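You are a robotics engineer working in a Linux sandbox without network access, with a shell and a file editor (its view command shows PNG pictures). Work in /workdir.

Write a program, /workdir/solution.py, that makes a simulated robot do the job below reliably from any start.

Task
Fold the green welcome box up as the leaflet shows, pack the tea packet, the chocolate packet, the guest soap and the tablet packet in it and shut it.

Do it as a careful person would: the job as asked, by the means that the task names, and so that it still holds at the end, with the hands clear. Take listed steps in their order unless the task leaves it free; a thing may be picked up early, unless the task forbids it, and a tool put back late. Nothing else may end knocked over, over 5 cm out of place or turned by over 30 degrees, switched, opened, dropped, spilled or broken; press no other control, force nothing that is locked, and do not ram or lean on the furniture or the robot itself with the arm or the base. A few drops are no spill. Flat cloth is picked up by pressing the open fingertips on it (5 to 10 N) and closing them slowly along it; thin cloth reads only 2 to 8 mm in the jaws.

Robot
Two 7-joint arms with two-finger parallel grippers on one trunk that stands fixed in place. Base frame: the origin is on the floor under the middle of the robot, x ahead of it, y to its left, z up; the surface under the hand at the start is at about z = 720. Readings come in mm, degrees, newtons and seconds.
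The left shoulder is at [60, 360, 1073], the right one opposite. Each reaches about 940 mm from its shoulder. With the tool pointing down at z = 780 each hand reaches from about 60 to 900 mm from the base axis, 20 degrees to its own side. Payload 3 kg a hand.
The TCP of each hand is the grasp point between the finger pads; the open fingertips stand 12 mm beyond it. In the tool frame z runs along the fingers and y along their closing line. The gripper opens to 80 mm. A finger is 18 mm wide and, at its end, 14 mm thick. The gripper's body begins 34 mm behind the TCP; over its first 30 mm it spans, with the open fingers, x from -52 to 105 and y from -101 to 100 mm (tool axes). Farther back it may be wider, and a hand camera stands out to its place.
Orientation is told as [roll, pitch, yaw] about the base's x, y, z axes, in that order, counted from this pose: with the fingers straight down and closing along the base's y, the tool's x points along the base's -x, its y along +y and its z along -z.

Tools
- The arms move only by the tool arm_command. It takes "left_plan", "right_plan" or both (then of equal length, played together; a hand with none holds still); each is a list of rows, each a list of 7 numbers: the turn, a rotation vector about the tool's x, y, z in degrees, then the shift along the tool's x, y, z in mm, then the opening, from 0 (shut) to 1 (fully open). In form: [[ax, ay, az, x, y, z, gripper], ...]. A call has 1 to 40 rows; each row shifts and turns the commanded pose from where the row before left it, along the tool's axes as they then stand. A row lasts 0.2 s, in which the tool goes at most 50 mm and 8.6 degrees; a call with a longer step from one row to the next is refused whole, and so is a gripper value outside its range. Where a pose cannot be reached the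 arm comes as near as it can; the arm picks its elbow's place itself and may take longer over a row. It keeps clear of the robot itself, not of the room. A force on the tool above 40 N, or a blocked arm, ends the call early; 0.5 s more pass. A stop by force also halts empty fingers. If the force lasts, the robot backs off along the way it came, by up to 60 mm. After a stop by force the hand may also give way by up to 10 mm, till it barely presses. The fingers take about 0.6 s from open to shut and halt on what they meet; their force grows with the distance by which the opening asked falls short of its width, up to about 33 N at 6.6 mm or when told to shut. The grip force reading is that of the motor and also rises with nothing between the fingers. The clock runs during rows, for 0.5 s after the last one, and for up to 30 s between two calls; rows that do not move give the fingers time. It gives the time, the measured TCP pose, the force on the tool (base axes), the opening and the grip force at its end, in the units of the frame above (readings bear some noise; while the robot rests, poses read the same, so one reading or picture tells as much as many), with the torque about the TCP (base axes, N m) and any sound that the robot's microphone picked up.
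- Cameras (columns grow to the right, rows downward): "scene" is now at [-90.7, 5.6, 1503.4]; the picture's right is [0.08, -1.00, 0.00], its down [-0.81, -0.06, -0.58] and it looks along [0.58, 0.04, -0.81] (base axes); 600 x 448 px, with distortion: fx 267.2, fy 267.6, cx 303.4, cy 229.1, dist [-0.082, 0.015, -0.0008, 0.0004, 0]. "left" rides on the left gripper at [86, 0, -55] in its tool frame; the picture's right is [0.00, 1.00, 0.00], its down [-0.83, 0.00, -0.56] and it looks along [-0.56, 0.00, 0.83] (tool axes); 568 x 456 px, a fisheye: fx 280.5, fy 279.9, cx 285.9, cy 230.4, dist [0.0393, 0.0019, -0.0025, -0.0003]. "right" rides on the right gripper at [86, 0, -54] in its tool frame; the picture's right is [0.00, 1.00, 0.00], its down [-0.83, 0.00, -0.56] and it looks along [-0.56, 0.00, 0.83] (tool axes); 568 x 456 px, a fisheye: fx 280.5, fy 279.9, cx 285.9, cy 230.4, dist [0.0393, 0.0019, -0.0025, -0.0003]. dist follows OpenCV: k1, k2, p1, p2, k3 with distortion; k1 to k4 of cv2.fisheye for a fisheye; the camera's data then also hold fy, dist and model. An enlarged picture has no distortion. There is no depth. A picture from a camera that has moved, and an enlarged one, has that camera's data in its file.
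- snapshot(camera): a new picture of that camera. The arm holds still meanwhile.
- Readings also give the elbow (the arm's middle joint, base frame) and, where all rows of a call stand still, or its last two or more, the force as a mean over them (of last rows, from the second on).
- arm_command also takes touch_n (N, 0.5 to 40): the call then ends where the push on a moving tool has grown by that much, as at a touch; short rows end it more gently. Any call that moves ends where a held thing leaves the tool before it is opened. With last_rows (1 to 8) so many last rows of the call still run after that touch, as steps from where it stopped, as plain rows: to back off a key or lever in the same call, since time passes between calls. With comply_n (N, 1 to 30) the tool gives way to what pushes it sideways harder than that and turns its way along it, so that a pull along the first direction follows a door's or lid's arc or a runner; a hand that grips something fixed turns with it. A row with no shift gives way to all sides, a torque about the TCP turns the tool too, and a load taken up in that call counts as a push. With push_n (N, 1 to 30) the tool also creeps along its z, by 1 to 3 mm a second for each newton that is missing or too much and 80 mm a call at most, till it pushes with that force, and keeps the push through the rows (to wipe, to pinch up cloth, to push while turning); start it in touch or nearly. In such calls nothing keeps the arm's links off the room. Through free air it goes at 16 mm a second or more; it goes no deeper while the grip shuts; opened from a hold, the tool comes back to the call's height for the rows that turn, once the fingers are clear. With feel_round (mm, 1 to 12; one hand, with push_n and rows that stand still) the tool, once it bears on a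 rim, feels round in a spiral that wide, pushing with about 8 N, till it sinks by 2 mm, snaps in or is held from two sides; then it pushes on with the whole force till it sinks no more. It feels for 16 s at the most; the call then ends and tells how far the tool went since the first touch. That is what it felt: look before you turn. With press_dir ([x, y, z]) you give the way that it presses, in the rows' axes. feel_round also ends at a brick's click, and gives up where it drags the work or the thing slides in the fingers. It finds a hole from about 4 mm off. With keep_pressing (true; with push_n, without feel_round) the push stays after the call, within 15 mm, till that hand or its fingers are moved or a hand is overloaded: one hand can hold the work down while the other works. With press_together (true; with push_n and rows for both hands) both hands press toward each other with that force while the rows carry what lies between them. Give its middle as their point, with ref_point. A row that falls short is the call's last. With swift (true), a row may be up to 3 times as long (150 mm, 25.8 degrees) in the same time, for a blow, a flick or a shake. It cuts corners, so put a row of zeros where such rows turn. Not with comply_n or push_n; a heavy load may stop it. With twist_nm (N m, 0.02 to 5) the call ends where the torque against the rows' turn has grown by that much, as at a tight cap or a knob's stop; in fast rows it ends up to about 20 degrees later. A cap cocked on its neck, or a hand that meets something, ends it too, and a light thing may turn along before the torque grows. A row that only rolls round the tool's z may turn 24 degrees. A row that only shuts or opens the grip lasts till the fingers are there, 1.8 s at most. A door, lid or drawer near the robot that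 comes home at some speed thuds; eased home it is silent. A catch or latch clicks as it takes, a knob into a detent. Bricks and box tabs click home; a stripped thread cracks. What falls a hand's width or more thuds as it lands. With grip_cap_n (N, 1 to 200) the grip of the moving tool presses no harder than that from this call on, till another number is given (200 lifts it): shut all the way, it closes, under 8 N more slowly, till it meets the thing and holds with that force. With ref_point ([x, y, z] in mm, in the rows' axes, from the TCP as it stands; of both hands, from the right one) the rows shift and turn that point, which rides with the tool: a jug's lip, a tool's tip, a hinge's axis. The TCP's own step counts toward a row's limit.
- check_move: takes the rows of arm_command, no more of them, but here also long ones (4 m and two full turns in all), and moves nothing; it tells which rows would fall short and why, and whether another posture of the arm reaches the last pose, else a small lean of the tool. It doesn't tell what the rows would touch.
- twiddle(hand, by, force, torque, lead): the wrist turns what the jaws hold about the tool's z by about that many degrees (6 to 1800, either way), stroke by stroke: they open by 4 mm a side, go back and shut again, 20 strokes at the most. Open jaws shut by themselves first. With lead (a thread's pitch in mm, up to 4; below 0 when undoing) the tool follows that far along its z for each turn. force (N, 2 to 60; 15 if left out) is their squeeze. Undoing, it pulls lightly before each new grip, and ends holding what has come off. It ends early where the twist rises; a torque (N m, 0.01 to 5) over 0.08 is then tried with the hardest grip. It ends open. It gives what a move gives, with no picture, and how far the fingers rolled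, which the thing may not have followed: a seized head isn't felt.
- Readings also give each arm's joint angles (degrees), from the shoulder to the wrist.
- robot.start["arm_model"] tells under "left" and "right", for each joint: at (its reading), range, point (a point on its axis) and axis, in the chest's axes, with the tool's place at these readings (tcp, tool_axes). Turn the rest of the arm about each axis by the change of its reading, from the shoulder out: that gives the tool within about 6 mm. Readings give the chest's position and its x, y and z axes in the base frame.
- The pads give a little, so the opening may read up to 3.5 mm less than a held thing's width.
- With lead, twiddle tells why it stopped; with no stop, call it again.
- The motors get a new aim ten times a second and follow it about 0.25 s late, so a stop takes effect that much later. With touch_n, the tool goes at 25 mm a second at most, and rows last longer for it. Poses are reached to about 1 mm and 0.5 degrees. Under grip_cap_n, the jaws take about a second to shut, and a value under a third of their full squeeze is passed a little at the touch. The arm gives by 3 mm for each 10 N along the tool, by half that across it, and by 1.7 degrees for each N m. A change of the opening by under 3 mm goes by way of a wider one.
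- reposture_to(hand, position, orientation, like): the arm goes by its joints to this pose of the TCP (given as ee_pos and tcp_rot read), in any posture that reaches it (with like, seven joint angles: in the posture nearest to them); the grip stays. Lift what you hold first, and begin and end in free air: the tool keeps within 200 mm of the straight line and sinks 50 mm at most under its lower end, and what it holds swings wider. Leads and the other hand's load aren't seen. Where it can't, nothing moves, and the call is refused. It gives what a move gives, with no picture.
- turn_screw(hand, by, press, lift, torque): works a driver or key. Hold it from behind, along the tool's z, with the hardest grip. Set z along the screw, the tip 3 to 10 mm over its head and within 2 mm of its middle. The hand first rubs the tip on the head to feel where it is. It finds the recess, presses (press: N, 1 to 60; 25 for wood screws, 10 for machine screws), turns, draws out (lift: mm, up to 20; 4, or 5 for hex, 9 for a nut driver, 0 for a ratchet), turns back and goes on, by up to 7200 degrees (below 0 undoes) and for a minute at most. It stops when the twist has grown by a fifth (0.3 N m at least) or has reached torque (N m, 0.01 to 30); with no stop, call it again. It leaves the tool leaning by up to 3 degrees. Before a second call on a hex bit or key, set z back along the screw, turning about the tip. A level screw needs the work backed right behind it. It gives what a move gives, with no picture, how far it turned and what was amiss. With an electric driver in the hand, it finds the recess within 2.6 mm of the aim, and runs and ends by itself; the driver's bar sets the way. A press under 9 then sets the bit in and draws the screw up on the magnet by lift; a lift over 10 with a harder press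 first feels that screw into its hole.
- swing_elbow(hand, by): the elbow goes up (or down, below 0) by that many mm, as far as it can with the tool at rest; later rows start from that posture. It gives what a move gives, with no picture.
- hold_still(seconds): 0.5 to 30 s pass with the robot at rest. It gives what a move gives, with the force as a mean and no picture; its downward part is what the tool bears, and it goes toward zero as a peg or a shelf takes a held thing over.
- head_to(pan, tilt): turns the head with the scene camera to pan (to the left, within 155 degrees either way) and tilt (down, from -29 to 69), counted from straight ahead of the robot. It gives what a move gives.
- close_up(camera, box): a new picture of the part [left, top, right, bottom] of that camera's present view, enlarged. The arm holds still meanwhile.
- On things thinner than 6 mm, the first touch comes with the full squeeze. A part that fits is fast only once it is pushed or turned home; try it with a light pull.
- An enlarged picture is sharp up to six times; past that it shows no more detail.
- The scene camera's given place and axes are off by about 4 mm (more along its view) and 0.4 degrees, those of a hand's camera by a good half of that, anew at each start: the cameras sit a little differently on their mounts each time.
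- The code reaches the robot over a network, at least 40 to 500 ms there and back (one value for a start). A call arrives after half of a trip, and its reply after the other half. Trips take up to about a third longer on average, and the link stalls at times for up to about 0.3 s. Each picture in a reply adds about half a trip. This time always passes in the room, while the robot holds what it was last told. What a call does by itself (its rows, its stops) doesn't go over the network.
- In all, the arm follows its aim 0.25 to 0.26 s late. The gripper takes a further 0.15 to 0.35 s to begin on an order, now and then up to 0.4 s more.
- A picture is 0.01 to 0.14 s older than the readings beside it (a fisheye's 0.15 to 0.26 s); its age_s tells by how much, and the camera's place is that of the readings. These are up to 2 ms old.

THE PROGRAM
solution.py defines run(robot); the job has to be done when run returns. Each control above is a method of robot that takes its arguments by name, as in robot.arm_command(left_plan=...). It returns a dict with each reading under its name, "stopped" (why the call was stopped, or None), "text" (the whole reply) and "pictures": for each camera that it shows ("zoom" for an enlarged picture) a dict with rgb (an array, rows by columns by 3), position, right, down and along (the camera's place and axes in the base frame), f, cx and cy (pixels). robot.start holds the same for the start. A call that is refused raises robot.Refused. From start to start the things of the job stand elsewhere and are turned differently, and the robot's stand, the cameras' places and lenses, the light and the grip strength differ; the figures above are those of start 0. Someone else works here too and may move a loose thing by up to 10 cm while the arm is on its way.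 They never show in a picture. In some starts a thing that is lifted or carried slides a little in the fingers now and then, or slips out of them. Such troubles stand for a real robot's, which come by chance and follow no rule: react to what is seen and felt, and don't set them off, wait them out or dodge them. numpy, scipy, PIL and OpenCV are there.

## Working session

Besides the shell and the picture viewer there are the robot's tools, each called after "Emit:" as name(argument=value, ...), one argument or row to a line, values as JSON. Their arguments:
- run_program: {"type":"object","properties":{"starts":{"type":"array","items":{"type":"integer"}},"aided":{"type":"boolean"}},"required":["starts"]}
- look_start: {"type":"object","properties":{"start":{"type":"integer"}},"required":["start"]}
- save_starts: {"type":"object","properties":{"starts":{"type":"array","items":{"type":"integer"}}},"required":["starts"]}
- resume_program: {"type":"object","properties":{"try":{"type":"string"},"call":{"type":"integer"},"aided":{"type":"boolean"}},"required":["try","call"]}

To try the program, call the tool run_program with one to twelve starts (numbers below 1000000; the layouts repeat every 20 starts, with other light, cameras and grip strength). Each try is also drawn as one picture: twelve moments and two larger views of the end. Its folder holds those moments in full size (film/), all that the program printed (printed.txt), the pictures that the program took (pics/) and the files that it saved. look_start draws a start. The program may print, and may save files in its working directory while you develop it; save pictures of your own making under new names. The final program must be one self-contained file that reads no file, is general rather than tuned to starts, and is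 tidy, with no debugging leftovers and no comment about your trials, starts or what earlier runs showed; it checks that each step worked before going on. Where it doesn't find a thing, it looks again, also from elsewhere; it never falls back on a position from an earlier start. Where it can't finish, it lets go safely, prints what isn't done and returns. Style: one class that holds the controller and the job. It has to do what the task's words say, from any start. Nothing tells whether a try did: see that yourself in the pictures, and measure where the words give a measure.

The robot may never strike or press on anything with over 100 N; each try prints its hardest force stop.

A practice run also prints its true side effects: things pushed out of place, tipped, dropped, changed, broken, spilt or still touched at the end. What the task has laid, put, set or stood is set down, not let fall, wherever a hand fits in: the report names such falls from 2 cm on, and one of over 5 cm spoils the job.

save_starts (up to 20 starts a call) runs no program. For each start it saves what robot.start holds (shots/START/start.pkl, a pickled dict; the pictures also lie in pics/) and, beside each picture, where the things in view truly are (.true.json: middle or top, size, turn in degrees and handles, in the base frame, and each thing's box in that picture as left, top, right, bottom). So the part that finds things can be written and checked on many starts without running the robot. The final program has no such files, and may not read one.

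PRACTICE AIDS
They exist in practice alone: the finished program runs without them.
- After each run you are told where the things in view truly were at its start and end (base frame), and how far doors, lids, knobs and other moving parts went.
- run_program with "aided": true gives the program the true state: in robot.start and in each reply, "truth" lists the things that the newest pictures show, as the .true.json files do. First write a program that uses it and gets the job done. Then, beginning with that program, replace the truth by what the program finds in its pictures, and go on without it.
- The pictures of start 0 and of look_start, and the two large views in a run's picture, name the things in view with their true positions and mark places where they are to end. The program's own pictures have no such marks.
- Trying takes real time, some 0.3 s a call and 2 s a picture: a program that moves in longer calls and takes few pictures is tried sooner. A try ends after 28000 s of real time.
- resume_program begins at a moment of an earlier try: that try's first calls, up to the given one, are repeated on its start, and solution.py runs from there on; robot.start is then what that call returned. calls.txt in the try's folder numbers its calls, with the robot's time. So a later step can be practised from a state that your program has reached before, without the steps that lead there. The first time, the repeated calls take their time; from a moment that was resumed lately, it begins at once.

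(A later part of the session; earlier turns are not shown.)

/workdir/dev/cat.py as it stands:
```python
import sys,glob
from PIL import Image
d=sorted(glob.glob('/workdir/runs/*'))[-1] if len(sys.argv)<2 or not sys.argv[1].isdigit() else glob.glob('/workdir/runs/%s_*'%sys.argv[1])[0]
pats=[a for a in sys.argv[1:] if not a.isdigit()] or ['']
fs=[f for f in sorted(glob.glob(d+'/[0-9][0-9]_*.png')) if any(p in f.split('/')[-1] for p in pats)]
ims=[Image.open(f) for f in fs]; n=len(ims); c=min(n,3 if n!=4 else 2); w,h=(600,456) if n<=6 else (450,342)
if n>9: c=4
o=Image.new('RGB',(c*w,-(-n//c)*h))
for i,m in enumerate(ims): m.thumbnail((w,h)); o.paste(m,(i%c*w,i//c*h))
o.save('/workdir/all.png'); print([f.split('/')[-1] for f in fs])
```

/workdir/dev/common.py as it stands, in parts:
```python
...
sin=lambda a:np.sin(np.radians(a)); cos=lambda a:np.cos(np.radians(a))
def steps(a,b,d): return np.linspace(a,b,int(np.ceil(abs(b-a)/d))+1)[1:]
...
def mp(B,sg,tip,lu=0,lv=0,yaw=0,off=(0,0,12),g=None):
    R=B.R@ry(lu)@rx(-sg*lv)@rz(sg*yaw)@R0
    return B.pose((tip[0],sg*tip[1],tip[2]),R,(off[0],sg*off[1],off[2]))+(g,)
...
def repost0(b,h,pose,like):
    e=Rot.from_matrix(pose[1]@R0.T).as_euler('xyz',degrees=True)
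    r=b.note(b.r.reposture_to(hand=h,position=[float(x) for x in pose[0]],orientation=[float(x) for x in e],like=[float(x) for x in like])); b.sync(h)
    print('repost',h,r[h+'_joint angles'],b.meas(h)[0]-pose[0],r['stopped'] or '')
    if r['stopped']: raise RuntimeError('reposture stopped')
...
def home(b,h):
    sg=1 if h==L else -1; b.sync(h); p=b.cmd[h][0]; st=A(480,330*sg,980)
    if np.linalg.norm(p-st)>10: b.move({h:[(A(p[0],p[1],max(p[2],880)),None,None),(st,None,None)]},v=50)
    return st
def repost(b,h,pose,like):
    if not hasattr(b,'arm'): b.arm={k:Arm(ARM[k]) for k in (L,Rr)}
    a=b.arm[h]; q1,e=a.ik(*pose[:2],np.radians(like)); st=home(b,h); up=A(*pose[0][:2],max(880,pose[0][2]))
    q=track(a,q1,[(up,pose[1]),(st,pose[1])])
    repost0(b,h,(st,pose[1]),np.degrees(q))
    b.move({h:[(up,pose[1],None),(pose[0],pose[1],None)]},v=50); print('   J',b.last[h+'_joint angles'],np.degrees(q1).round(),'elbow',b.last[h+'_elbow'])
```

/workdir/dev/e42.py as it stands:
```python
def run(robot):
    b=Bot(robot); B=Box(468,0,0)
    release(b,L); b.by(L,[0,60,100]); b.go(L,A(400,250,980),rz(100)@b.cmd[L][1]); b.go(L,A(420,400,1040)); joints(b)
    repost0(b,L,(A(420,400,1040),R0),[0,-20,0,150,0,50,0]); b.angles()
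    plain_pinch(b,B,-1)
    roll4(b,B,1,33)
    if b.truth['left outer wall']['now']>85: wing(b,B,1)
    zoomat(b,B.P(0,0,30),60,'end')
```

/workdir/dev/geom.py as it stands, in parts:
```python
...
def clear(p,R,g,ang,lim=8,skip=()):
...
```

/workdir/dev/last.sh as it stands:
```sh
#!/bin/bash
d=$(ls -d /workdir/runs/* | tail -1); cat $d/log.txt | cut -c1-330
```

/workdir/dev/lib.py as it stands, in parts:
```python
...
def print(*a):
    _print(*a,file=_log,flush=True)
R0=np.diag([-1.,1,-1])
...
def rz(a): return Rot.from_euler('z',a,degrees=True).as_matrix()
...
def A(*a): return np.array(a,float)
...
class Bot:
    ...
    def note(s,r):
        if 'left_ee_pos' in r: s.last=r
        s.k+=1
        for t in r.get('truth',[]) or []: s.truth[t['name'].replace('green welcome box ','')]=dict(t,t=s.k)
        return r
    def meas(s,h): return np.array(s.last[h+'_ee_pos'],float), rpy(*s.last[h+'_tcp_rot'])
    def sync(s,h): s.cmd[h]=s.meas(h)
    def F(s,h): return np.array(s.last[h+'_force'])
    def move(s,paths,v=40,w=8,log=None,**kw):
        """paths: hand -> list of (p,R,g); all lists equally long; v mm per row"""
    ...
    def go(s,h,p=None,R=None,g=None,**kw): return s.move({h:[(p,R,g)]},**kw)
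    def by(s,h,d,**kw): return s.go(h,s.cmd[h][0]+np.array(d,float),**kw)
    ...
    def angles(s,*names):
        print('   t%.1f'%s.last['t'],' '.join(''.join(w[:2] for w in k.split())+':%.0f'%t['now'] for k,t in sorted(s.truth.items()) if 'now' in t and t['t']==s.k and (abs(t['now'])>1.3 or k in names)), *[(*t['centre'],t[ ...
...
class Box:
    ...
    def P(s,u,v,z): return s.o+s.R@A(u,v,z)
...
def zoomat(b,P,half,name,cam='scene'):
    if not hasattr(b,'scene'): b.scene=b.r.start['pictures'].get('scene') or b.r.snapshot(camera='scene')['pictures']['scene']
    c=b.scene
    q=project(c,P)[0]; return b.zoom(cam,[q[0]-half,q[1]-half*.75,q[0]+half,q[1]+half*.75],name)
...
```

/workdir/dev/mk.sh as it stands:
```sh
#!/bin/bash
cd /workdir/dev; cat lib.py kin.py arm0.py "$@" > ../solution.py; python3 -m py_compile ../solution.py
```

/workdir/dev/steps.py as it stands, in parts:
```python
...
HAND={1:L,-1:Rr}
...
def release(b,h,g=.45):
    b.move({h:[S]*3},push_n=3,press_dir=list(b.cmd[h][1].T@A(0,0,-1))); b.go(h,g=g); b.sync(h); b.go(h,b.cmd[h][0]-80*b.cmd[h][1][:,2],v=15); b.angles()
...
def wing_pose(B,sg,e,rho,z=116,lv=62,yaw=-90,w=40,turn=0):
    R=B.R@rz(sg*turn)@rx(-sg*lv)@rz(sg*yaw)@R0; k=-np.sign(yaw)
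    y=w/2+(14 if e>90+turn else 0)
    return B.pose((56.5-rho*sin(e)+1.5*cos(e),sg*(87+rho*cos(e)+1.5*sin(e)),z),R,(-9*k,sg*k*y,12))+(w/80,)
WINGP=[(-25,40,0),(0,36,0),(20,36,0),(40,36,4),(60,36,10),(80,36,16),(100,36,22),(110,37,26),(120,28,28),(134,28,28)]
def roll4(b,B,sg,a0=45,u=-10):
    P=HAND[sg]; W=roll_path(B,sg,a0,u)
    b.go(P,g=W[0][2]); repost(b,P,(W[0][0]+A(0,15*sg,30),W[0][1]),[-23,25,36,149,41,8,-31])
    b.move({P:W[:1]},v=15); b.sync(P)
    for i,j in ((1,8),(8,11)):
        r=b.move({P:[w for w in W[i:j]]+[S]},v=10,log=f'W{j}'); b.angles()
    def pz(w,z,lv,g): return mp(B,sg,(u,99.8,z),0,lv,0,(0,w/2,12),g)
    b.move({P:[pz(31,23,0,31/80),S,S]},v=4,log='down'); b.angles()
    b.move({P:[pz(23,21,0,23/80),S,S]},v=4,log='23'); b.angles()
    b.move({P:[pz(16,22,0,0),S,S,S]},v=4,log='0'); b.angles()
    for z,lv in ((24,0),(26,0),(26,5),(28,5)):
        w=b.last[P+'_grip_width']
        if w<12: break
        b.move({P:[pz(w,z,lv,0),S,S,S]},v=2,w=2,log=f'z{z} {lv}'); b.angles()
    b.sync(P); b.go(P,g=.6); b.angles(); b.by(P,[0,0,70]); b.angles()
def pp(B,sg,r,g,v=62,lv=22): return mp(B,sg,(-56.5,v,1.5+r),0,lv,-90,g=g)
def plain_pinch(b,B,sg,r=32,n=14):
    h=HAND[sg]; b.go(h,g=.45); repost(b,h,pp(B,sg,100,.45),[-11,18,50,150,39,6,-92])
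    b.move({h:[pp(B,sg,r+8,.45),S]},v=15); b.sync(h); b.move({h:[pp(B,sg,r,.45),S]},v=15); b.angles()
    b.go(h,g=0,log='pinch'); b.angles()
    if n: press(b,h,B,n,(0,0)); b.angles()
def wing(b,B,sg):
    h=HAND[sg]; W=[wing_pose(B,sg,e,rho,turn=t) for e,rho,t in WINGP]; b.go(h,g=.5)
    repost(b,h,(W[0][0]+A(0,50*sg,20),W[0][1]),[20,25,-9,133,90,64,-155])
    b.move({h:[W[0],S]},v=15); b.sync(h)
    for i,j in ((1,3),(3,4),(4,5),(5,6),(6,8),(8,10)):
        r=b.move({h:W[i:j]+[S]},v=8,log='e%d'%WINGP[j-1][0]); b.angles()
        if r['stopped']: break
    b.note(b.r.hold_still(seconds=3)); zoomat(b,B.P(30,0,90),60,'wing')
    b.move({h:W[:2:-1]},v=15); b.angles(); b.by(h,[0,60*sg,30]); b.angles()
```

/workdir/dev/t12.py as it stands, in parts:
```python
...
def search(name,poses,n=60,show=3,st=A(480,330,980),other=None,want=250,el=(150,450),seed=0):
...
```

```bash
cd /workdir/dev; ./last.sh; python3 cat.py
```

```text
   t432.7 bawa:90 frwa:91 lebaea:85 lefrea:86 leouwa:35 lewato:8 riinwa:100 riouwa:90 riwato:80 tufl:1 (468.0, 0.0, 721.0, -90.0, 0)
   J [-130.5, 61.6, 125.3, 158.2, -56.1, 63.7, -135.8] [76.6, 21.8, -38.6, 139.4, 30.5, 27.0, 12.3]
repost left [-4.9, -31.3, -1.4, 154.1, -0.9, 57.0, -5.3] [ 0.3 -0.3  0.3] 
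   t444.2 bawa:90 frwa:91 lebaea:85 lefrea:86 leouwa:35 lewato:8 riinwa:100 riouwa:90 riwato:80 tufl:1 (468.0, 0.0, 721.0, -90.0, 0)
repost right [-40.0, -15.8, 36.8, 147.1, 39.4, 54.7, -120.2] [-0.3 -0.3 -0.1] 
   J [-13.9, 19.5, 52.2, 150.8, 34.1, 4.8, -88.9] [-11.  18.  50. 150.  39.   6. -92.] elbow [223.6, -333.0, 1352.7]
   t456.9 bawa:90 frwa:91 lebaea:85 lefrea:86 leouwa:35 lewato:8 riinwa:100 riouwa:90 riwato:80 tufl:1 (468.0, 0.0, 721.0, -90.0, 0)
t458.1 pinch r [411.  -66.1 764.4] err[-0.5  0.4 -0.2] 0.1d F[ 0.2  0.3 -0.3] g3.1 
   t458.1 bawa:90 frwa:91 lebaea:85 lefrea:86 leouwa:35 lewato:8 riinwa:99 riouwa:90 riwato:80 tufl:1 (467.0, 1.0, 722.0, -90.0, 1)
t459.3 press r [411.3 -66.  764.3] err[0. 0. 0.] 0.0d F[-1.9 -2.4 11.8] g3.1 
   t459.3 bawa:90 frwa:91 lebaea:85 lefrea:86 leouwa:35 lewato:8 riinwa:99 riouwa:90 riwato:80 tufl:1 (467.0, 1.0, 722.0, -90.0, 0)
repost left [-32.4, -14.9, 30.1, 147.5, 35.4, 52.5, -26.8] [-0.4  0.6 -0.1] 
   J [-23.9, 19.4, 35.9, 151.5, 43.2, 12.2, -32.4] [-25.  20.  37. 151.  41.  12. -31.] elbow [232.2, 383.4, 1349.7]
t473.1 W8 l [459.8  81.7 797.4] err[1.8 0.5 2.2] 0.1d F[0.7 2.2 1.7] g48.5 
   t473.1 bawa:90 frwa:90 lebaea:90 lefrea:90 leinwa:10 leouwa:90 lewato:66 riinwa:99 riouwa:90 riwato:80 tufl:1 (469.0, 1.0, 722.0, -90.0, 0)
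t475.4 W11 l [460.4  82.5 764. ] err[2.4 0.8 2.4] 0.1d F[0.2 2.5 2.6] g36.6 
   t475.4 bawa:90 frwa:90 lebaea:90 lefrea:90 leinwa:36 leouwa:90 lewato:99 riinwa:99 riouwa:90 riwato:80 tufl:1 (469.0, 1.0, 722.0, -90.0, 0)
t476.9 down l [460.9  84.6 758.9] err[2.9 0.3 3.9] 0.5d F[0.3 1.4 2.7] g31.0 
   t476.9 bawa:90 frwa:90 lebaea:90 lefrea:90 leinwa:48 leouwa:90 lewato:99 riinwa:99 riouwa:90 riwato:80 tufl:1 (469.0, 0.0, 721.0, -90.0, 0)
t478.4 23 l [461.2  90.5 757.4] err[0. 0. 0.] 0.0d F[-0.8  3.   0.9] g18.6 stopped in row 4 (left hand): the held thing left the tool; the commanded pose is now the 
   t478.4 bawa:90 frwa:90 lebaea:90 lefrea:90 leinwa:82 leouwa:90 lewato:83 riinwa:99 riouwa:90 riwato:80 tufl:1 (469.0, 0.0, 721.0, -90.0, 0)
t480.0 0 l [459.9  91.2 756.7] err[ 1.9 -0.6  2.7] 0.7d F[2.1 4.4 7.2] g16.6 
   t480.0 bawa:90 frwa:90 lebaea:90 lefrea:90 leinwa:91 leouwa:90 lewato:77 riinwa:99 riouwa:90 riwato:80 tufl:1 (469.0, 0.0, 721.0, -90.0, 0)
t481.6 z24 0 l [459.5  91.5 756.7] err[1.5 0.  0.7] 0.5d F[4.2 6.  4.5] g15.9 
   t481.6 bawa:90 frwa:90 lebaea:90 lefrea:90 leinwa:93 leouwa:90 lewato:76 riinwa:99 riouwa:90 riwato:80 tufl:1 (468.0, 0.0, 721.0, -90.0, 0)
t483.9 z26 0 l [459.3  94.4 757.4] err[ 1.3  2.6 -0.6] 0.5d F[2.7 8.5 1.2] g9.0 
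   t483.9 bawa:90 frwa:90 lebaea:90 lefrea:90 leinwa:110 leouwa:90 lewato:70 riinwa:99 riouwa:90 riwato:80 tufl:1 (468.0, 0.0, 721.0, -90.0, 0)
   t485.2 bawa:90 frwa:90 lebaea:89 lefrea:89 leinwa:79 leouwa:87 lewato:68 riinwa:99 riouwa:90 riwato:80 tufl:1 (468.0, 1.0, 722.0, -90.0, 0)
   t486.2 bawa:90 frwa:90 lebaea:86 lefrea:87 leinwa:58 leouwa:51 lewato:55 riinwa:99 riouwa:90 riwato:80 tufl:1 (468.0, 1.0, 722.0, -90.0, 0)
['01_end.png']
```

```bash
cd /workdir/dev; grep -n "483.9\|485.2" ../runs/066_start0/calls.txt; cat > e43.py <<'E'
def run(robot):
    b=Bot(robot); B=Box(468,0,0); P=L; sg=1; u=-10; b.g[L]=0
    b.move({P:[(None,None,0)]*3},grip_cap_n=12,log='cap'); b.angles()
    b.move({P:[S]*8},push_n=15,log='palm'); b.angles()
    b.move({P:[S]*6},push_n=25,log='palm'); b.angles()
    b.move({P:[S]*3},push_n=3); b.go(P,g=.6,grip_cap_n=200); b.angles(); b.by(P,[0,0,70]); b.angles()
    if b.truth['left outer wall']['now']>85: wing(b,B,1)
    zoomat(b,B.P(0,0,30),60,'end')
E
./mk.sh common.py steps.py e43.py && echo OK
```

```text
241:241 483.9 s arm_command
242:242 485.2 s arm_command
OK
```

Emit:
resume_program(
  try="066_start0",
  call=241,
  aided=true,
)

```text
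start 0: the program ran to its end; ended at 494 s after 8 calls; force stops 0; side effects: wb box front is still touched; picture: runs/067_start0/film.png
truly, at the start (base frame, mm): green welcome box middle [365.0, 25.0, 721.0], turned -89.0 degrees; tea packet middle [620.0, 201.0, 731.0], turned 140.0 degrees; green welcome box inside top [369.0, 25.0, 723.0], turned -89.0 degrees; chocolate packet middle [545.0, 311.0, 728.0], turned -176.0 degrees; guest soap middle [633.0, -224.0, 729.0], turned -53.0 degrees; tablet packet middle [533.0, -238.0, 729.0], turned 161.0 degrees; green welcome box right lid wing middle [539.0, -80.0, 721.0], turned to 0.0 degrees (shut 90.0, open 0.0); green welcome box right back ear middle [453.0, -93.0, 721.0], turned to 0.0 degrees (shut 90.0, open 0.0); welcome box leaflet middle [800.0, -64.0, 853.0], turned -91.0 degrees; green welcome box right inner wall middle [370.0, -169.0, 721.0], turned to 0.0 degrees (shut 90.0, open 0.0); green welcome box left back ear middle [447.0, 147.0, 721.0], turned to 0.0 degrees (shut 90.0, open 0.0); green welcome box right wall top middle [369.0, -136.0, 721.0], turned to 0.0 degrees (shut 90.0, open 0.0); green welcome box left lid wing middle [533.0, 138.0, 721.0], turned to 0.0 degrees (shut 90.0, open 0.0); green welcome box left inner wall middle [360.0, 218.0, 721.0], turned to 0.0 degrees (shut 90.0, open 0.0); green welcome box left wall top middle [361.0, 185.0, 721.0], turned to 0.0 degrees (shut 90.0, open 0.0); green welcome box right outer wall middle [368.0, -103.0, 721.0], turned to -0.0 degrees (shut 90.0, open 0.0)
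truly, at the end (base frame, mm): green welcome box middle [468.0, 1.0, 722.0], turned -90.0 degrees; green welcome box inside top [472.0, 1.0, 723.0], turned -90.0 degrees; chocolate packet middle [545.0, 311.0, 728.0], turned -176.0 degrees; green welcome box left inner wall middle [467.0, 106.0, 784.0], turned to 52.0 degrees (shut 90.0, open 0.0); green welcome box right inner wall middle [468.0, -91.0, 753.0], turned to 99.4 degrees (shut 90.0, open 0.0); green welcome box right wall top middle [468.0, -95.0, 781.0], turned to 79.8 degrees (shut 90.0, open 0.0); green welcome box right outer wall middle [468.0, -98.0, 751.0], turned to 89.6 degrees (shut 90.0, open 0.0); green welcome box front wall middle [411.0, 0.0, 751.0], turned to 90.4 degrees (shut 90.0, open 0.0); green welcome box left wall top middle [467.0, 135.0, 771.0], turned to 57.0 degrees (shut 90.0, open 0.0); green welcome box left lid wing middle [523.0, 110.0, 837.0], turned to -1.2 degrees (shut 90.0, open 0.0); green welcome box left front ear middle [436.0, 97.0, 750.0], turned to 87.0 degrees (shut 90.0, open 0.0); green welcome box left outer wall middle [467.0, 117.0, 745.0], turned to 51.4 degrees (shut 90.0, open 0.0); green welcome box left back ear middle [499.0, 97.0, 750.0], turned to 86.5 degrees (shut 90.0, open 0.0); green welcome box lid middle [524.0, 1.0, 836.0], turned to 0.7 degrees (shut 90.0, open 0.0); green welcome box back wall middle [524.0, 1.0, 751.0], turned to 89.8 degrees (shut 90.0, open 0.0); green welcome box right lid wing middle [524.0, -108.0, 837.0], turned to 0.1 degrees (shut 90.0, open 0.0)
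truly, parts that move: green welcome box right lid wing turns from 90 (shut) to 0 (open) degrees: 0 at the start, 0 to 0.1 on the way, 0.1 at the end; green welcome box right back ear turns from 90 (shut) to 0 (open) degrees: 0 at the start, 0 to 0 on the way, 0 at the end; green welcome box right inner wall turns from 90 (shut) to 0 (open) degrees: 0 at the start, 0 to 99.5 on the way, 99.4 at the end; green welcome box left back ear turns from 90 (shut) to 0 (open) degrees: 0 at the start, 0 to 90 on the way, 86.5 at the end; green welcome box right wall top turns from 90 (shut) to 0 (open) degrees: 0 at the start, 0 to 79.8 on the way, 79.8 at the end; green welcome box left lid wing turns from 90 (shut) to 0 (open) degrees: 0 at the start, -1.3 to 0 on the way, -1.2 at the end; green welcome box left inner wall turns from 90 (shut) to 0 (open) degrees: 0 at the start, 0 to 92.1 on the way, 52 at the end; green welcome box left wall top turns from 90 (shut) to 0 (open) degrees: 0 at the start, 0 to 99.1 on the way, 57 at the end
```

```bash
cd /workdir/dev; ./last.sh; python3 cat.py
```

```text
t485.4 cap l [458.1  90.5 757.4] err[-0.3  0.5  0.2] 0.7d F[4.8 1.8 3.5] g18.0 
   t485.4 bawa:90 frwa:90 lebaea:90 lefrea:90 leinwa:86 leouwa:90 lewato:80 riinwa:99 riouwa:90 riwato:80 tufl:1 (467.0, 0.0, 721.0, -90.0, 0)
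t487.6 palm l [458.1  90.5 757.1] err[0. 0. 0.] 0.0d F[ 1.   5.5 13.5] g18.1 
   t487.6 bawa:90 frwa:90 lebaea:90 lefrea:90 leinwa:87 leouwa:90 lewato:80 riinwa:99 riouwa:90 riwato:80 tufl:1 (467.0, 0.0, 721.0, -90.0, 0)
t490.0 palm l [458.6  90.  750. ] err[0. 0. 0.] 0.0d F[-1.   3.7 19. ] g19.0 
   t490.0 bawa:90 frwa:90 lebaea:90 lefrea:90 leinwa:89 leouwa:90 lewato:78 riinwa:99 riouwa:90 riwato:80 tufl:1 (467.0, 0.0, 721.0, -90.0, 0)
   t492.4 bawa:90 frwa:90 lebaea:89 lefrea:89 leinwa:73 leouwa:88 lewato:78 riinwa:99 riouwa:90 riwato:80 tufl:1 (467.0, 0.0, 721.0, -89.0, 0)
   t493.5 bawa:90 frwa:90 lebaea:86 lefrea:87 leinwa:52 leouwa:52 lewato:57 riinwa:99 riouwa:90 riwato:80 tufl:1 (468.0, 1.0, 722.0, -90.0, 0)
['01_end.png']
```

```bash
cd /workdir/dev; python3 - <<'E'
s=open('steps.py').read()
i=s.index("    b.move({P:[pz(31,23,0,31/80)"); j=s.index('def pp(')
s=s[:i]+'''    r=b.move({P:[pz(31,22,0,31/80),S,pz(24,22,0,24/80)]},v=4,log='down'); b.angles()
    for k in range(5):
        w=b.last[P+'_grip_width']
        if w<11.5: break
        w=min(w,20); z=b.meas(P)[0][2]-732 if k else 24
        r=b.move({P:[pz(w,z,0,0),S,pz(w-2,z+1,4,0),S,pz(w-3,z+1,0,0),S]},v=3,w=2,log=f'rock{k}'); b.angles()
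    b.sync(P); w=b.last[P+'_grip_width']
    b.move({P:[pz(w,b.meas(P)[0][2]-732,0,0),S,S]},grip_cap_n=12,log='cap'); b.angles()
    b.move({P:[S]*10},push_n=28,log='palm'); b.angles()
    b.move({P:[S]*3},push_n=3); b.go(P,g=.6,grip_cap_n=200); b.angles(); b.by(P,[0,0,70]); b.angles()
'''+s[j:]
open('steps.py','w').write(s)
E
./mk.sh common.py steps.py e42.py && echo OK
```

```text
OK
```

Emit:
resume_program(
  try="059_start0",
  call=214,
  aided=true,
)

```text
start 0: the program ran to its end; ended at 517 s after 46 calls; force stops 0; side effects: wb box front is still touched; picture: runs/068_start0/film.png
truly, at the start (base frame, mm): green welcome box middle [365.0, 25.0, 721.0], turned -89.0 degrees; tea packet middle [620.0, 201.0, 731.0], turned 140.0 degrees; green welcome box inside top [369.0, 25.0, 723.0], turned -89.0 degrees; chocolate packet middle [545.0, 311.0, 728.0], turned -176.0 degrees; guest soap middle [633.0, -224.0, 729.0], turned -53.0 degrees; tablet packet middle [533.0, -238.0, 729.0], turned 161.0 degrees; green welcome box right lid wing middle [539.0, -80.0, 721.0], turned to 0.0 degrees (shut 90.0, open 0.0); green welcome box right back ear middle [453.0, -93.0, 721.0], turned to 0.0 degrees (shut 90.0, open 0.0); welcome box leaflet middle [800.0, -64.0, 853.0], turned -91.0 degrees; green welcome box right inner wall middle [370.0, -169.0, 721.0], turned to 0.0 degrees (shut 90.0, open 0.0); green welcome box left back ear middle [447.0, 147.0, 721.0], turned to 0.0 degrees (shut 90.0, open 0.0); green welcome box right wall top middle [369.0, -136.0, 721.0], turned to 0.0 degrees (shut 90.0, open 0.0); green welcome box left lid wing middle [533.0, 138.0, 721.0], turned to 0.0 degrees (shut 90.0, open 0.0);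 green welcome box left inner wall middle [360.0, 218.0, 721.0], turned to 0.0 degrees (shut 90.0, open 0.0); green welcome box left wall top middle [361.0, 185.0, 721.0], turned to 0.0 degrees (shut 90.0, open 0.0); green welcome box right outer wall middle [368.0, -103.0, 721.0], turned to -0.0 degrees (shut 90.0, open 0.0)
truly, at the end (base frame, mm): green welcome box middle [469.0, 0.0, 723.0], turned -90.0 degrees; tea packet middle [620.0, 201.0, 731.0], turned 140.0 degrees; green welcome box inside top [473.0, 0.0, 724.0], turned -90.0 degrees; green welcome box right inner wall middle [468.0, -91.0, 754.0], turned to 99.0 degrees (shut 90.0, open 0.0); green welcome box right wall top middle [467.0, -95.0, 782.0], turned to 80.2 degrees (shut 90.0, open 0.0); green welcome box right outer wall middle [468.0, -98.0, 752.0], turned to 89.6 degrees (shut 90.0, open 0.0); green welcome box front wall middle [413.0, 1.0, 751.0], turned to 91.2 degrees (shut 90.0, open 0.0); green welcome box left lid wing middle [501.0, 92.0, 838.0], turned to 76.1 degrees (shut 90.0, open 0.0); green welcome box left wall top middle [469.0, 95.0, 782.0], turned to 87.6 degrees (shut 90.0, open 0.0); green welcome box back wall middle [524.0, 0.0, 753.0], turned to 91.3 degrees (shut 90.0, open 0.0); green welcome box right lid wing middle [521.0, -109.0, 838.0], turned to 0.1 degrees (shut 90.0, open 0.0); green welcome box left outer wall middle [469.0, 99.0, 752.0], turned to 89.5 degrees (shut 90.0, open 0.0); green welcome box lid middle [521.0, 0.0, 838.0], turned to -0.7 degrees (shut 90.0, open 0.0); green welcome box left back ear middle [500.0, 95.0, 751.0], turned to 89.5 degrees (shut 90.0, open 0.0); green welcome box left inner wall middle [469.0, 92.0, 753.0],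 turned to 91.7 degrees (shut 90.0, open 0.0); green welcome box left front ear middle [438.0, 96.0, 750.0], turned to 89.5 degrees (shut 90.0, open 0.0)
truly, parts that move: green welcome box right lid wing turns from 90 (shut) to 0 (open) degrees: 0 at the start, 0 to 0.1 on the way, 0.1 at the end; green welcome box right back ear turns from 90 (shut) to 0 (open) degrees: 0 at the start, 0 to 0 on the way, 0 at the end; green welcome box right inner wall turns from 90 (shut) to 0 (open) degrees: 0 at the start, 0 to 99.5 on the way, 99 at the end; green welcome box left back ear turns from 90 (shut) to 0 (open) degrees: 0 at the start, 0 to 90 on the way, 89.5 at the end; green welcome box right wall top turns from 90 (shut) to 0 (open) degrees: 0 at the start, 0 to 80.2 on the way, 80.2 at the end; green welcome box left lid wing turns from 90 (shut) to 0 (open) degrees: 0 at the start, -1.3 to 132.8 on the way, 76.1 at the end; green welcome box left inner wall turns from 90 (shut) to 0 (open) degrees: 0 at the start, 0 to 101.7 on the way, 91.7 at the end; green welcome box left wall top turns from 90 (shut) to 0 (open) degrees: 0 at the start, 0 to 99.3 on the way, 87.6 at the end
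```

```bash
cd /workdir/dev; ./last.sh | tail -n +12; python3 cat.py
```

```text
repost left [-32.4, -14.9, 30.1, 147.5, 35.4, 52.5, -26.8] [-0.4  0.6 -0.1] 
   J [-23.9, 19.4, 35.9, 151.5, 43.2, 12.2, -32.4] [-25.  20.  37. 151.  41.  12. -31.] elbow [232.2, 383.4, 1349.7]
t473.1 W8 l [459.8  81.7 797.4] err[1.8 0.5 2.2] 0.1d F[0.7 2.2 1.7] g48.5 
   t473.1 bawa:90 frwa:90 lebaea:90 lefrea:90 leinwa:10 leouwa:90 lewato:66 riinwa:99 riouwa:90 riwato:80 tufl:1 (469.0, 1.0, 722.0, -90.0, 0)
t474.9 W11 l [461.2  81.6 764.8] err[ 3.2 -0.1  3.2] 0.2d F[-0.1  2.   4.7] g38.5 
   t474.9 bawa:90 frwa:90 lebaea:90 lefrea:90 leinwa:33 leouwa:90 lewato:99 riinwa:99 riouwa:90 riwato:80 tufl:1 (469.0, 1.0, 721.0, -90.0, 0)
t476.7 down l [461.4  87.8 757.5] err[0. 0. 0.] 0.0d F[0.7 0.8 1.8] g22.8 stopped in row 5 (left hand): the held thing left the tool; the commanded pose is now the 
   t476.7 bawa:90 frwa:90 lebaea:90 lefrea:90 leinwa:60 leouwa:90 lewato:99 riinwa:99 riouwa:90 riwato:80 tufl:1 (469.0, 0.0, 722.0, -90.0, 0)
t479.2 rock0 l [459.3  94.6 758.6] err[1.3 3.3 1.6] 0.5d F[1.4 8.1 5.7] g9.2 
   t479.2 bawa:88 frwa:90 lebaea:90 lefrea:90 leinwa:102 leouwa:90 lewato:79 riinwa:99 riouwa:90 riwato:80 (468.0, 0.0, 721.0, -89.0, 0)
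t480.4 cap l [459.2  94.6 758.6] err[ 1.2 -0.6  0. ] 0.2d F[3.9 9.4 7. ] g9.1 
   t480.4 bawa:88 frwa:90 lebaea:90 lefrea:90 leinwa:102 leouwa:90 lewato:79 riinwa:99 riouwa:90 riwato:80 (468.0, 0.0, 721.0, -90.0, 0)
t483.0 palm l [459.3  94.4 747.8] err[0. 0. 0.] 0.0d F[-1.1 11.  26.2] g9.1  heard: click, click
   t483.0 bawa:88 frwa:90 lebaea:90 lefrea:90 leinwa:93 leouwa:90 lewato:87 riinwa:99 riouwa:90 riwato:80 (468.0, 0.0, 721.0, -90.0, 0)
   t485.6 bawa:88 frwa:90 lebaea:90 lefrea:90 leinwa:92 leouwa:90 lewato:88 riinwa:99 riouwa:90 riwato:80 (468.0, 0.0, 721.0, -90.0, 0)
   t486.6 bawa:88 frwa:90 lebaea:90 lefrea:90 leinwa:92 leouwa:90 lewato:88 riinwa:99 riouwa:90 riwato:80 (468.0, 0.0, 722.0, -90.0, 0)
repost left [14.4, 0.3, -32.5, 141.5, 59.1, 78.8, -143.1] [ 0.3  0.1 -0.1] 
   J [21.9, 22.6, -18.8, 134.4, 84.7, 69.1, -153.6] [  16.   22.  -13.  134.   84.   67. -153.] elbow [250.1, 311.8, 1335.3]
t501.3 e20 l [493.9 137.  834.4] err[0.3 0.8 0.7] 0.3d F[2.4 1.  0.5] g40.8 
   t501.3 bawa:89 frwa:90 lebaea:90 lefrea:90 leinwa:92 leliwi:12 leouwa:90 lewato:88 li:6 riinwa:99 riouwa:90 riwato:80 (468.0, 1.0, 722.0, -90.0, 0)
t502.5 e40 l [481.2 130.4 834.1] err[-0.3  1.5  0.4] 0.4d F[2.1 3.3 0.5] g40.8 
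   t502.5 bawa:91 frwa:90 lebaea:90 lefrea:90 leinwa:92 leliwi:21 leouwa:90 lewato:88 li:7 riinwa:99 riouwa:90 riwato:80 (468.0, 1.0, 722.0, -90.0, 1)
t503.8 e60 l [471.  119.2 834. ] err[-0.8  1.8  0.3] 0.2d F[1.  1.9 0.1] g40.9 
   t503.8 bawa:91 frwa:91 lebaea:90 lefrea:90 leinwa:92 leliwi:44 leouwa:90 lewato:88 li:7 riinwa:99 riouwa:90 riwato:80 (468.0, 1.0, 723.0, -90.0, 2)
t505.0 e80 l [465.6 104.9 835. ] err[-0.4  1.4  1.3] 0.1d F[ 1.6  2.6 -0.4] g40.8 
   t505.0 bawa:91 frwa:91 lebaea:90 lefrea:90 leinwa:92 leliwi:74 leouwa:90 lewato:88 li:4 riinwa:99 riouwa:90 riwato:80 (469.0, 0.0, 723.0, -90.0, 2)
t506.7 e110 l [465.6  81.1 835. ] err[0.9 0.8 1.3] 0.3d F[-0.5  2.3  0.2] g40.7 
   t506.7 bawa:91 frwa:91 lebaea:90 lefrea:90 leinwa:92 leliwi:113 leouwa:90 lewato:88 li:2 riinwa:99 riouwa:90 riwato:80 (469.0, 0.0, 723.0, -90.0, 1)
t508.1 e134 l [467.   67.7 834.7] err[0.7 1.9 1. ] 0.5d F[0.5 2.6 0.4] g40.7 
   t508.1 bawa:91 frwa:91 lebaea:90 lefrea:90 leinwa:92 leliwi:133 leouwa:90 lewato:88 li:2 riinwa:99 riouwa:90 riwato:80 (471.0, -1.0, 723.0, -91.0, 1)
   t515.1 bawa:91 frwa:91 lebaea:90 lefrea:90 leinwa:92 leliwi:76 leouwa:90 lewato:88 riinwa:99 riouwa:90 riwato:80 (470.0, 0.0, 723.0, -91.0, 1)
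   t516.3 bawa:91 frwa:91 lebaea:90 lefrea:90 leinwa:92 leliwi:76 leouwa:90 lewato:88 riinwa:99 riouwa:90 riwato:80 (469.0, 0.0, 723.0, -90.0, 1)
['01_wing.png', '02_end.png']
```

View /workdir/all.png

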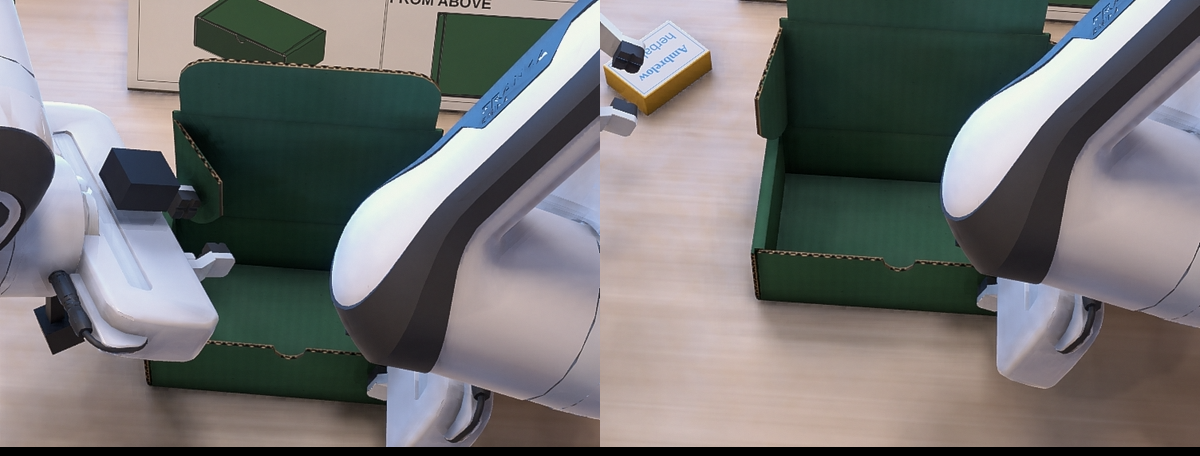

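```bash
cd /workdir; tail -4 runs/068_start0/calls.txt; python3 -c "
import pickle
t=pickle.load(open('runs/068_start0/02_end.pkl','rb'))['truth']
for x in t: print(x)
" | cut -c1-420
```

```text
257 512.2 s close_up
258 515.1 s arm_command
259 516.3 s arm_command
260 516.4 s close_up
{'name': 'green welcome box', 'centre': [469.0, 0.0, 723.0], 'size': [196.0, 113.0, 3.0], 'yaw': -90.0, 'tilt': 1, 'foot_top_z': [720.0, 725.0]}
{'name': 'tea packet', 'centre': [620.0, 201.0, 731.0], 'size': [70.0, 50.0, 22.0], 'yaw': 140.0, 'tilt': 0, 'foot_top_z': [720.0, 742.0]}
{'name': 'green welcome box inside', 'top': [473.0, 0.0, 724.0], 'size': [152.0, 86.0], 'yaw': -90.0}
{'name': 'tablet packet', 'centre': [549.0, -246.0, 729.0], 'size': [78.0, 34.0, 18.0], 'yaw': 156.0, 'tilt': 0, 'foot_top_z': [720.0, 738.0]}
{'name': 'green welcome box right inner wall', 'centre': [468.0, -91.0, 754.0], 'handles': [[468.0, -91.0, 733.0]], 'moves': 'turns', 'axis': [-1.0, 0.01, -0.02], 'pivot': [467.0, -92.0, 783.0], 'now': 99.0, 'shut_open': [90.0, 0.0]}
{'name': 'green welcome box right wall top', 'centre': [467.0, -95.0, 782.0], 'moves': 'turns', 'axis': [-1.0, 0.01, -0.02], 'pivot': [467.0, -98.0, 782.0], 'now': 80.2, 'shut_open': [90.0, 0.0]}
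{'name': 'green welcome box right outer wall', 'centre': [468.0, -98.0, 752.0], 'moves': 'turns', 'axis': [-1.0, 0.01, -0.02], 'pivot': [469.0, -98.0, 723.0], 'now': 89.6, 'shut_open': [90.0, 0.0]}
{'name': 'green welcome box front wall', 'centre': [413.0, 1.0, 751.0], 'moves': 'turns', 'axis': [0.01, 1.0, 0.0], 'pivot': [413.0, 1.0, 721.0], 'now': 91.2, 'shut_open': [90.0, 0.0]}
{'name': 'green welcome box left lid wing', 'centre': [501.0, 92.0, 838.0], 'handles': [[481.0, 97.0, 849.0]], 'moves': 'turns', 'axis': [-0.03, 0.0, 1.0], 'pivot': [522.0, 87.0, 836.0], 'now': 76.1, 'shut_open': [90.0, 0.0]}
{'name': 'green welcome box left wall top', 'centre': [469.0, 95.0, 782.0], 'moves': 'turns', 'axis': [1.0, -0.01, 0.02], 'pivot': [469.0, 99.0, 782.0], 'now': 87.6, 'shut_open': [90.0, 0.0]}
{'name': 'green welcome box back wall', 'centre': [524.0, 0.0, 753.0], 'moves': 'turns', 'axis': [-0.01, -1.0, 0.0], 'pivot': [526.0, 0.0, 724.0], 'now': 91.3, 'shut_open': [90.0, 0.0]}
{'name': 'green welcome box right lid wing', 'centre': [521.0, -109.0, 838.0], 'handles': [[520.0, -129.0, 850.0]], 'moves': 'turns', 'axis': [0.03, 0.0, -1.0], 'pivot': [521.0, -87.0, 836.0], 'now': 0.1, 'shut_open': [90.0, 0.0]}
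{'name': 'green welcome box left outer wall', 'centre': [469.0, 99.0, 752.0], 'moves': 'turns', 'axis': [1.0, -0.01, 0.02], 'pivot': [470.0, 99.0, 723.0], 'now': 89.5, 'shut_open': [90.0, 0.0]}
{'name': 'green welcome box lid', 'centre': [521.0, 0.0, 838.0], 'moves': 'turns', 'axis': [-0.01, -1.0, 0.0], 'pivot': [523.0, 0.0, 783.0], 'now': -0.7, 'shut_open': [90.0, 0.0]}
{'name': 'green welcome box left back ear', 'centre': [500.0, 95.0, 751.0], 'handles': [[481.0, 95.0, 746.0]], 'moves': 'turns', 'axis': [-0.04, 0.0, 1.0], 'pivot': [525.0, 95.0, 754.0], 'now': 89.5, 'shut_open': [90.0, 0.0]}
{'name': 'green welcome box left inner wall', 'centre': [469.0, 92.0, 753.0], 'handles': [[470.0, 91.0, 732.0]], 'moves': 'turns', 'axis': [1.0, -0.01, 0.02], 'pivot': [469.0, 92.0, 782.0], 'now': 91.7, 'shut_open': [90.0, 0.0]}
```

```bash
cd /workdir/dev; cat >> steps.py <<'E'
def flap_pose(B,sg,th,r,g,v=30,lv=20): return mp(B,sg,(56.5-r*sin(th),v,170+r*cos(th)),-th,lv,-90,g=g)
def lid_pt(phi,th,r): return 56.5-109.5*sin(phi)-r*sin(phi+th)+1.5*cos(phi+th),60.5+109.5*cos(phi)+r*cos(phi+th)+1.5*sin(phi+th)
def lid_pose(B,sg,phi,th,r,tilt=15,v=0,g=.5):
    u,z=lid_pt(phi,th,r); return mp(B,sg,(u,v,z),-tilt,0,0,(-9,0,12),g)
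E
cat > t13.py <<'E'
from t12 import *
import geom
B=Box(468,0,0); oth=np.radians([[-5,34,43,147,35,-6,-95]])
for lv in (20,35,50):
  W=[flap_pose(B,1,0,80,.5,30,lv)]+[flap_pose(B,1,t,36,0,30,lv) for t in (0,20,40,60,80)]
  search('flap %d'%lv,W,120,3,other=oth,want=260)
  for t in (0,40,80):
    p,R,g=flap_pose(B,1,t,36,.04,30,lv); print(t,geom.clear(p-A(468,0,0),R,g,dict(front=90,back=90,wL=76,wR=76,flap=t,oL=90,tL=90,iL=90,oR=90,tR=90,iR=90,feL=90,feR=90,beL=90,beR=90)))
W=[lid_pose(B,1,*w) for w in ((0,50,40),(10,80,40),(30,104,40),(62,106,38),(70,100,36))]
search('lid',W,120,3)
E
python3 t13.py; grep -n "486.6\|485.6" ../runs/068_start0/calls.txt
```

```text
flap 20
  m 10/26 step 35.6 elb 276..585 gap 235 [-46.  30.  80. 129. -21.  36. -45.] [  19.   15.   25.  150. -154.   68.   80.] [-109.   46.  105.  148.  -31.   51.  -67.] [ 306.  119. 1017.]
0 {'tip+/flap': 0.1, 'shank+/flap': 3.1, 'tip-/flap': 0.1, 'shank-/flap': 3.1}
40 {'tip+/flap': 0.1, 'shank+/flap': 3.1, 'tip-/flap': 0.1, 'shank-/flap': 3.1}
80 {'tip+/flap': 0.1, 'shank+/flap': 3.1, 'tip-/flap': 0.1, 'shank-/flap': 3.1}
flap 35
0 {'body/flap': 1.8, 'tip+/flap': 0.1, 'shank+/flap': 3.1, 'tip-/flap': 0.1, 'shank-/flap': 3.1}
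40 {'body/flap': 1.8, 'tip+/flap': 0.1, 'shank+/flap': 3.1, 'tip-/flap': 0.1, 'shank-/flap': 3.1}
80 {'body/flap': 1.8, 'tip+/flap': 0.1, 'shank+/flap': 3.1, 'tip-/flap': 0.1, 'shank-/flap': 3.1}
flap 50
0 {'body/flap': -5.1, 'tip+/flap': 0.1, 'shank+/flap': 3.1, 'tip-/flap': 0.1, 'shank-/flap': 3.1}
40 {'body/flap': -5.1, 'tip+/flap': 0.1, 'shank+/flap': 3.1, 'tip-/flap': 0.1, 'shank-/flap': 3.1}
80 {'body/flap': -5.1, 'body/wL': 6.6, 'tip+/flap': 0.1, 'shank+/flap': 3.1, 'tip-/flap': 0.1, 'shank-/flap': 3.1}
lid
  m 32/16 step 1.4 elb 186..442 gap 999 [ 59.  10. -18. 133. -16.  27.  55.] [ 68.  24. -21. 142. -25.   6.  74.] [ 39. -24. -38. 158. -31.  29.  27.] [324.  84. 986.]
  m 33/15 step 1.6 elb 198..421 gap 999 [ 49.  10.  -8. 133. -19.  27.  58.] [ 60.  24. -16. 140. -36.   8.  82.] [ 31. -22. -30. 159. -24.  27.  22.] [336.  87. 989.]
  m 27/15 step 2.2 elb 217..395 gap 999 [ 35.  10.   6. 133. -24.  28.  61.] [ 48.  23.  -5. 139. -49.  11.  92.] [ 20. -20. -17. 159. -15.  26.  15.] [351.  88. 993.]
242:242 485.6 s arm_command
243:243 486.6 s arm_command
```

```bash
cd /workdir/dev; sed -i 's/^def flap_pose.*/def flap_pose(B,sg,th,r,g,v=63,lv=65,yaw=-90): return mp(B,sg,(56.5-r*sin(th),v,170+r*cos(th)),-th,lv,yaw,g=g)/' steps.py; cat > t13.py <<'E'
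from t12 import *
import geom
B=Box(468,0,0); oth=np.radians([[-5,34,43,147,35,-6,-95]])
for lv,yaw in ((60,-90),(60,90),(75,-90),(75,90)):
  W=[flap_pose(B,1,0,50,.5,120,lv,yaw)]+[flap_pose(B,1,t,33,0,63,lv,yaw) for t in (0,20,40,60,80,100,115)]
  search('flap %d %d'%(lv,yaw),W,100,2,other=oth,want=260)
  for w in (0,76):
   for t in (0,60,90,115):
    p,R,g=flap_pose(B,1,t,33,.04,63,lv,yaw); print(w,t,{k:v for k,v in geom.clear(p-A(468,0,0),R,g,dict(front=90,back=90,wL=w,wR=76,flap=t,oL=90,tL=90,iL=90,oR=90,tR=90,iR=90,feL=90,feR=90,beL=90,beR=90)).items() if not(k.endswith('flap') and k[:3] in('tip','sha'))},end='; ')
   print()
E
python3 t13.py
```

```text
flap 60 -90
0 0 {}; 0 60 {}; 0 90 {'body/oL': 6.9, 'body/tL': 6.9, 'body/iL': 6.9}; 0 115 {'body/beL': -7.1, 'body/wL': -6.5, 'body/oL': -9.8, 'body/tL': -9.8, 'body/iL': -4.9}; 
76 0 {}; 76 60 {}; 76 90 {'body/wL': 6.9, 'body/oL': 6.9, 'body/tL': 6.9, 'body/iL': 6.9, 'shank-/wL': -2.0}; 76 115 {'body/beL': -7.1, 'body/wL': -4.0, 'body/oL': -9.8, 'body/tL': -9.8, 'body/iL': -4.9, 'shank+/wL': 7.9, 'tip-/wL': 8.0, 'shank-/wL': -9.9}; 
flap 60 90
  m 22/31 step 4.3 elb 241..386 gap 371 [ 30.   9. -19. 137.  82.  62.  41.] [  35.   34.  -16.  146.  141.  107. -104.] [ 16.  -1. -33. 142.  58.  76.  38.] [376. 263. 915.]
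  m 23/31 step 4.4 elb 258..386 gap 371 [ 24.   8. -13. 137.  81.  61.  41.] [  29.   33.  -11.  146.  139.  105. -106.] [ 10.  -1. -27. 142.  58.  77.  38.] [379. 265. 915.]
0 0 {}; 0 60 {}; 0 90 {'body/oL': 6.9, 'body/tL': 6.9, 'body/iL': 6.9}; 0 115 {'body/beL': -7.1, 'body/wL': -6.5, 'body/oL': -9.8, 'body/tL': -9.8, 'body/iL': -4.9, 'block/wL': 6.8}; 
76 0 {}; 76 60 {}; 76 90 {'body/wL': 6.9, 'body/oL': 6.9, 'body/tL': 6.9, 'body/iL': 6.9, 'shank+/wL': -2.0}; 76 115 {'body/beL': -7.1, 'body/wL': -4.0, 'body/oL': -9.8, 'body/tL': -9.8, 'body/iL': -4.9, 'tip+/wL': 8.0, 'shank+/wL': -9.9, 'shank-/wL': 7.9}; 
flap 75 -90
0 0 {'cam/wL': -3.5}; 0 60 {}; 0 90 {'body/oL': 7.0, 'body/tL': 7.0}; 0 115 {'body/beL': 2.7, 'body/wL': -16.2, 'body/oL': -0.6, 'body/tL': -0.5, 'body/iL': 6.1}; 
76 0 {}; 76 60 {}; 76 90 {'body/wL': 6.6, 'body/oL': 7.0, 'body/tL': 7.0, 'shank-/wL': -4.6}; 76 115 {'body/beL': 2.7, 'body/wL': 0.9, 'body/oL': -0.6, 'body/tL': -0.5, 'body/iL': 6.1, 'shank+/wL': 7.9, 'tip-/wL': 7.2, 'shank-/wL': -11.7}; 
flap 75 90
  m 27/34 step 3.3 elb 158..325 gap 383 [ 58.  23. -54. 136.  97.  90.  32.] [ 62.  43. -45. 143. 137. 115. -91.] [ 45.  18. -69. 138.  72. 103.  27.] [408. 275. 933.]
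  m 28/34 step 3.4 elb 180..343 gap 392 [ 53.  20. -48. 136.  96.  87.  32.] [ 57.  40. -40. 142. 133. 112. -94.] [ 39.  15. -63. 138.  70. 100.  28.] [412. 276. 934.]
0 0 {}; 0 60 {}; 0 90 {'body/oL': 7.0, 'body/tL': 7.0, 'block/wL': 5.2}; 0 115 {'body/beL': 2.7, 'body/wL': -16.2, 'body/oL': -0.6, 'body/tL': -0.5, 'body/iL': 6.1, 'block/wL': 2.2}; 
76 0 {}; 76 60 {}; 76 90 {'body/wL': 6.6, 'body/oL': 7.0, 'body/tL': 7.0, 'shank+/wL': -4.6}; 76 115 {'body/beL': 2.7, 'body/wL': 0.9, 'body/oL': -0.6, 'body/tL': -0.5, 'body/iL': 6.1, 'tip+/wL': 7.2, 'shank+/wL': -11.7, 'shank-/wL': 7.9}; 
```

```bash
cd /workdir/dev; python3 - <<'E'
s=open('steps.py').read()
i=s.index('def wing(b'); j=s.index('def flap_pose')
s=s[:i]+s[j:]
s=s.replace('v=63,lv=65,yaw=-90','v=63,lv=62,yaw=90')
s+='''def wing(b,B,sg,first=True):
    h=HAND[sg]; W=[wing_pose(B,sg,e,rho,turn=t,yaw=90) for e,rho,t in WINGP]; b.go(h,g=.5); p=(W[0][0]+A(0,50*sg,20),W[0][1],.5)
    if first: repost(b,h,p,[24,20,-13,135,85,62,30])
    else: b.move({h:[p]})
    b.move({h:[W[0],S]},v=15); b.sync(h)
    r=b.move({h:W[1:]+[S]},v=10,log='wing'); b.angles()
    b.note(b.r.hold_still(seconds=3))
    b.move({h:W[:2:-1]},v=20); b.by(h,[0,60*sg,30]); b.angles()
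def flap(b,B,sg,top=95):
    h=HAND[sg]; b.go(h,g=.55); F=lambda t,g,v=63,r=33:flap_pose(B,sg,t,r,g,v)
    repost(b,h,F(0,.55,120,50),[24,8,-13,137,81,61,41])
    b.move({h:[F(0,.55),S]},v=15); b.go(h,g=0,log='pinch'); b.angles()
    b.move({h:[F(t,0) for t in steps(0,top,8)]+[S]*3},log='flap'); b.angles()
    b.move({h:[F(t,0) for t in steps(top,52,8)]+[F(52,.4),S,F(52,.4,120,50)]},v=20,log='back'); b.angles()
def pack(b,B,name,sg,z0):
    h=HAND[sg]; t=b.truth[name]; c=A(*t['centre']); l,w,hh=t['size']; yaw=(t['yaw']*sg+110)%180-110; R=rz(sg*yaw)@R0; g=min(1,(w+22)/80)
    tip=lambda p,z:A(p[0],p[1],720+z+12)
    b.move({h:[(tip(c,150),R,g),(tip(c,hh-11),R,g),S]},v=45); b.go(h,g=0,grip_cap_n=20,log='grip')
    T=B.P(-6,42*sg,0); R2=B.T(0); z=max(z0+hh-11+1,19.5)
    b.move({h:[(tip(c,130),R,0),(tip(T,130),R2,0),(tip(T,z+8),R2,0)]},v=40); b.go(h,tip(T,z-3*(z>20)),v=3,touch_n=2,log='set')
    b.go(h,g=(w+12)/80,grip_cap_n=200); b.by(h,[0,0,130]); print(b.truth[name]); b.angles()
def close(b,B,sg):
    h=HAND[sg]; Lp=lambda *w,**k:lid_pose(B,sg,*w,**k); b.go(h,g=.5)
    p=Lp(0,50,42); repost(b,h,(p[0]+A(0,0,30),p[1]),[55,10,-14,133,-17,27,56])
    b.move({h:[p]},v=10)
    for W in ([(2,65,42),(5,80,42)],[(8,95,42),(12,108,42)],[(17,112,42)],[(22,112,42)],[(28,112,42)],[(36,112,42),(44,112,42)],[(52,112,41),(58,112,40)],[(63,112,38),(67,110,38)]):
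        r=b.move({h:[Lp(*w) for w in W]+[S]},v=8,log=str(W[-1])); b.angles()
        if r['stopped'] or abs(b.truth['lid']['now']-W[-1][0])>15: return False
    zoomat(b,B.P(0,0,60),60,'entry')
    E=lambda u,z,t:mp(B,sg,(u,0,z),-t,0,0,(-9,0,12),.5)
    for w in ((-62,60,5),(-62,45,0),(-62,30,0),(-62,19,0)):
        r=b.move({h:[E(*w),S]},v=6,log=str(w)); b.angles()
    b.note(b.r.hold_still(seconds=3)); b.by(h,[-10,0,80],v=15); b.angles(); b.note(b.r.hold_still(seconds=5)); b.angles()
'''
open('steps.py','w').write(s)
E
cat > e44.py <<'E'
def run(robot):
    b=Bot(robot); B=Box(468,0,0); b.g[Rr]=0
    release(b,Rr); home(b,Rr); home(b,L); b.angles()
    if b.truth['left outer wall']['now']<85: return
    for sg,names in ((1,('tea packet','chocolate packet')),(-1,('guest soap','tablet packet'))):
        h=HAND[sg]; repost0(b,h,(home(b,h),R0),[10,-15,-5,149,0,45,10]); b.go(h,g=1)
        z=3
        for n in names: pack(b,B,n,sg,z); z+=b.truth[n]['size'][2]
        home(b,h)
    b.angles(); zoomat(b,B.P(0,0,30),60,'packed'); t=b.truth['green welcome box']; B=Box(*t['centre'][:2],0)
    plain_pinch(b,B,-1); flap(b,B,1); wing(b,B,1,False); home(b,L); release(b,Rr); home(b,Rr); b.angles()
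    t=b.truth['green welcome box']; B=Box(*t['centre'][:2],0)
    plain_pinch(b,B,1); wing(b,B,-1); home(b,Rr); release(b,L); home(b,L); b.angles()
    zoomat(b,B.P(0,0,60),60,'end')
E
./mk.sh common.py steps.py e44.py && echo OK
```

```text
OK
```

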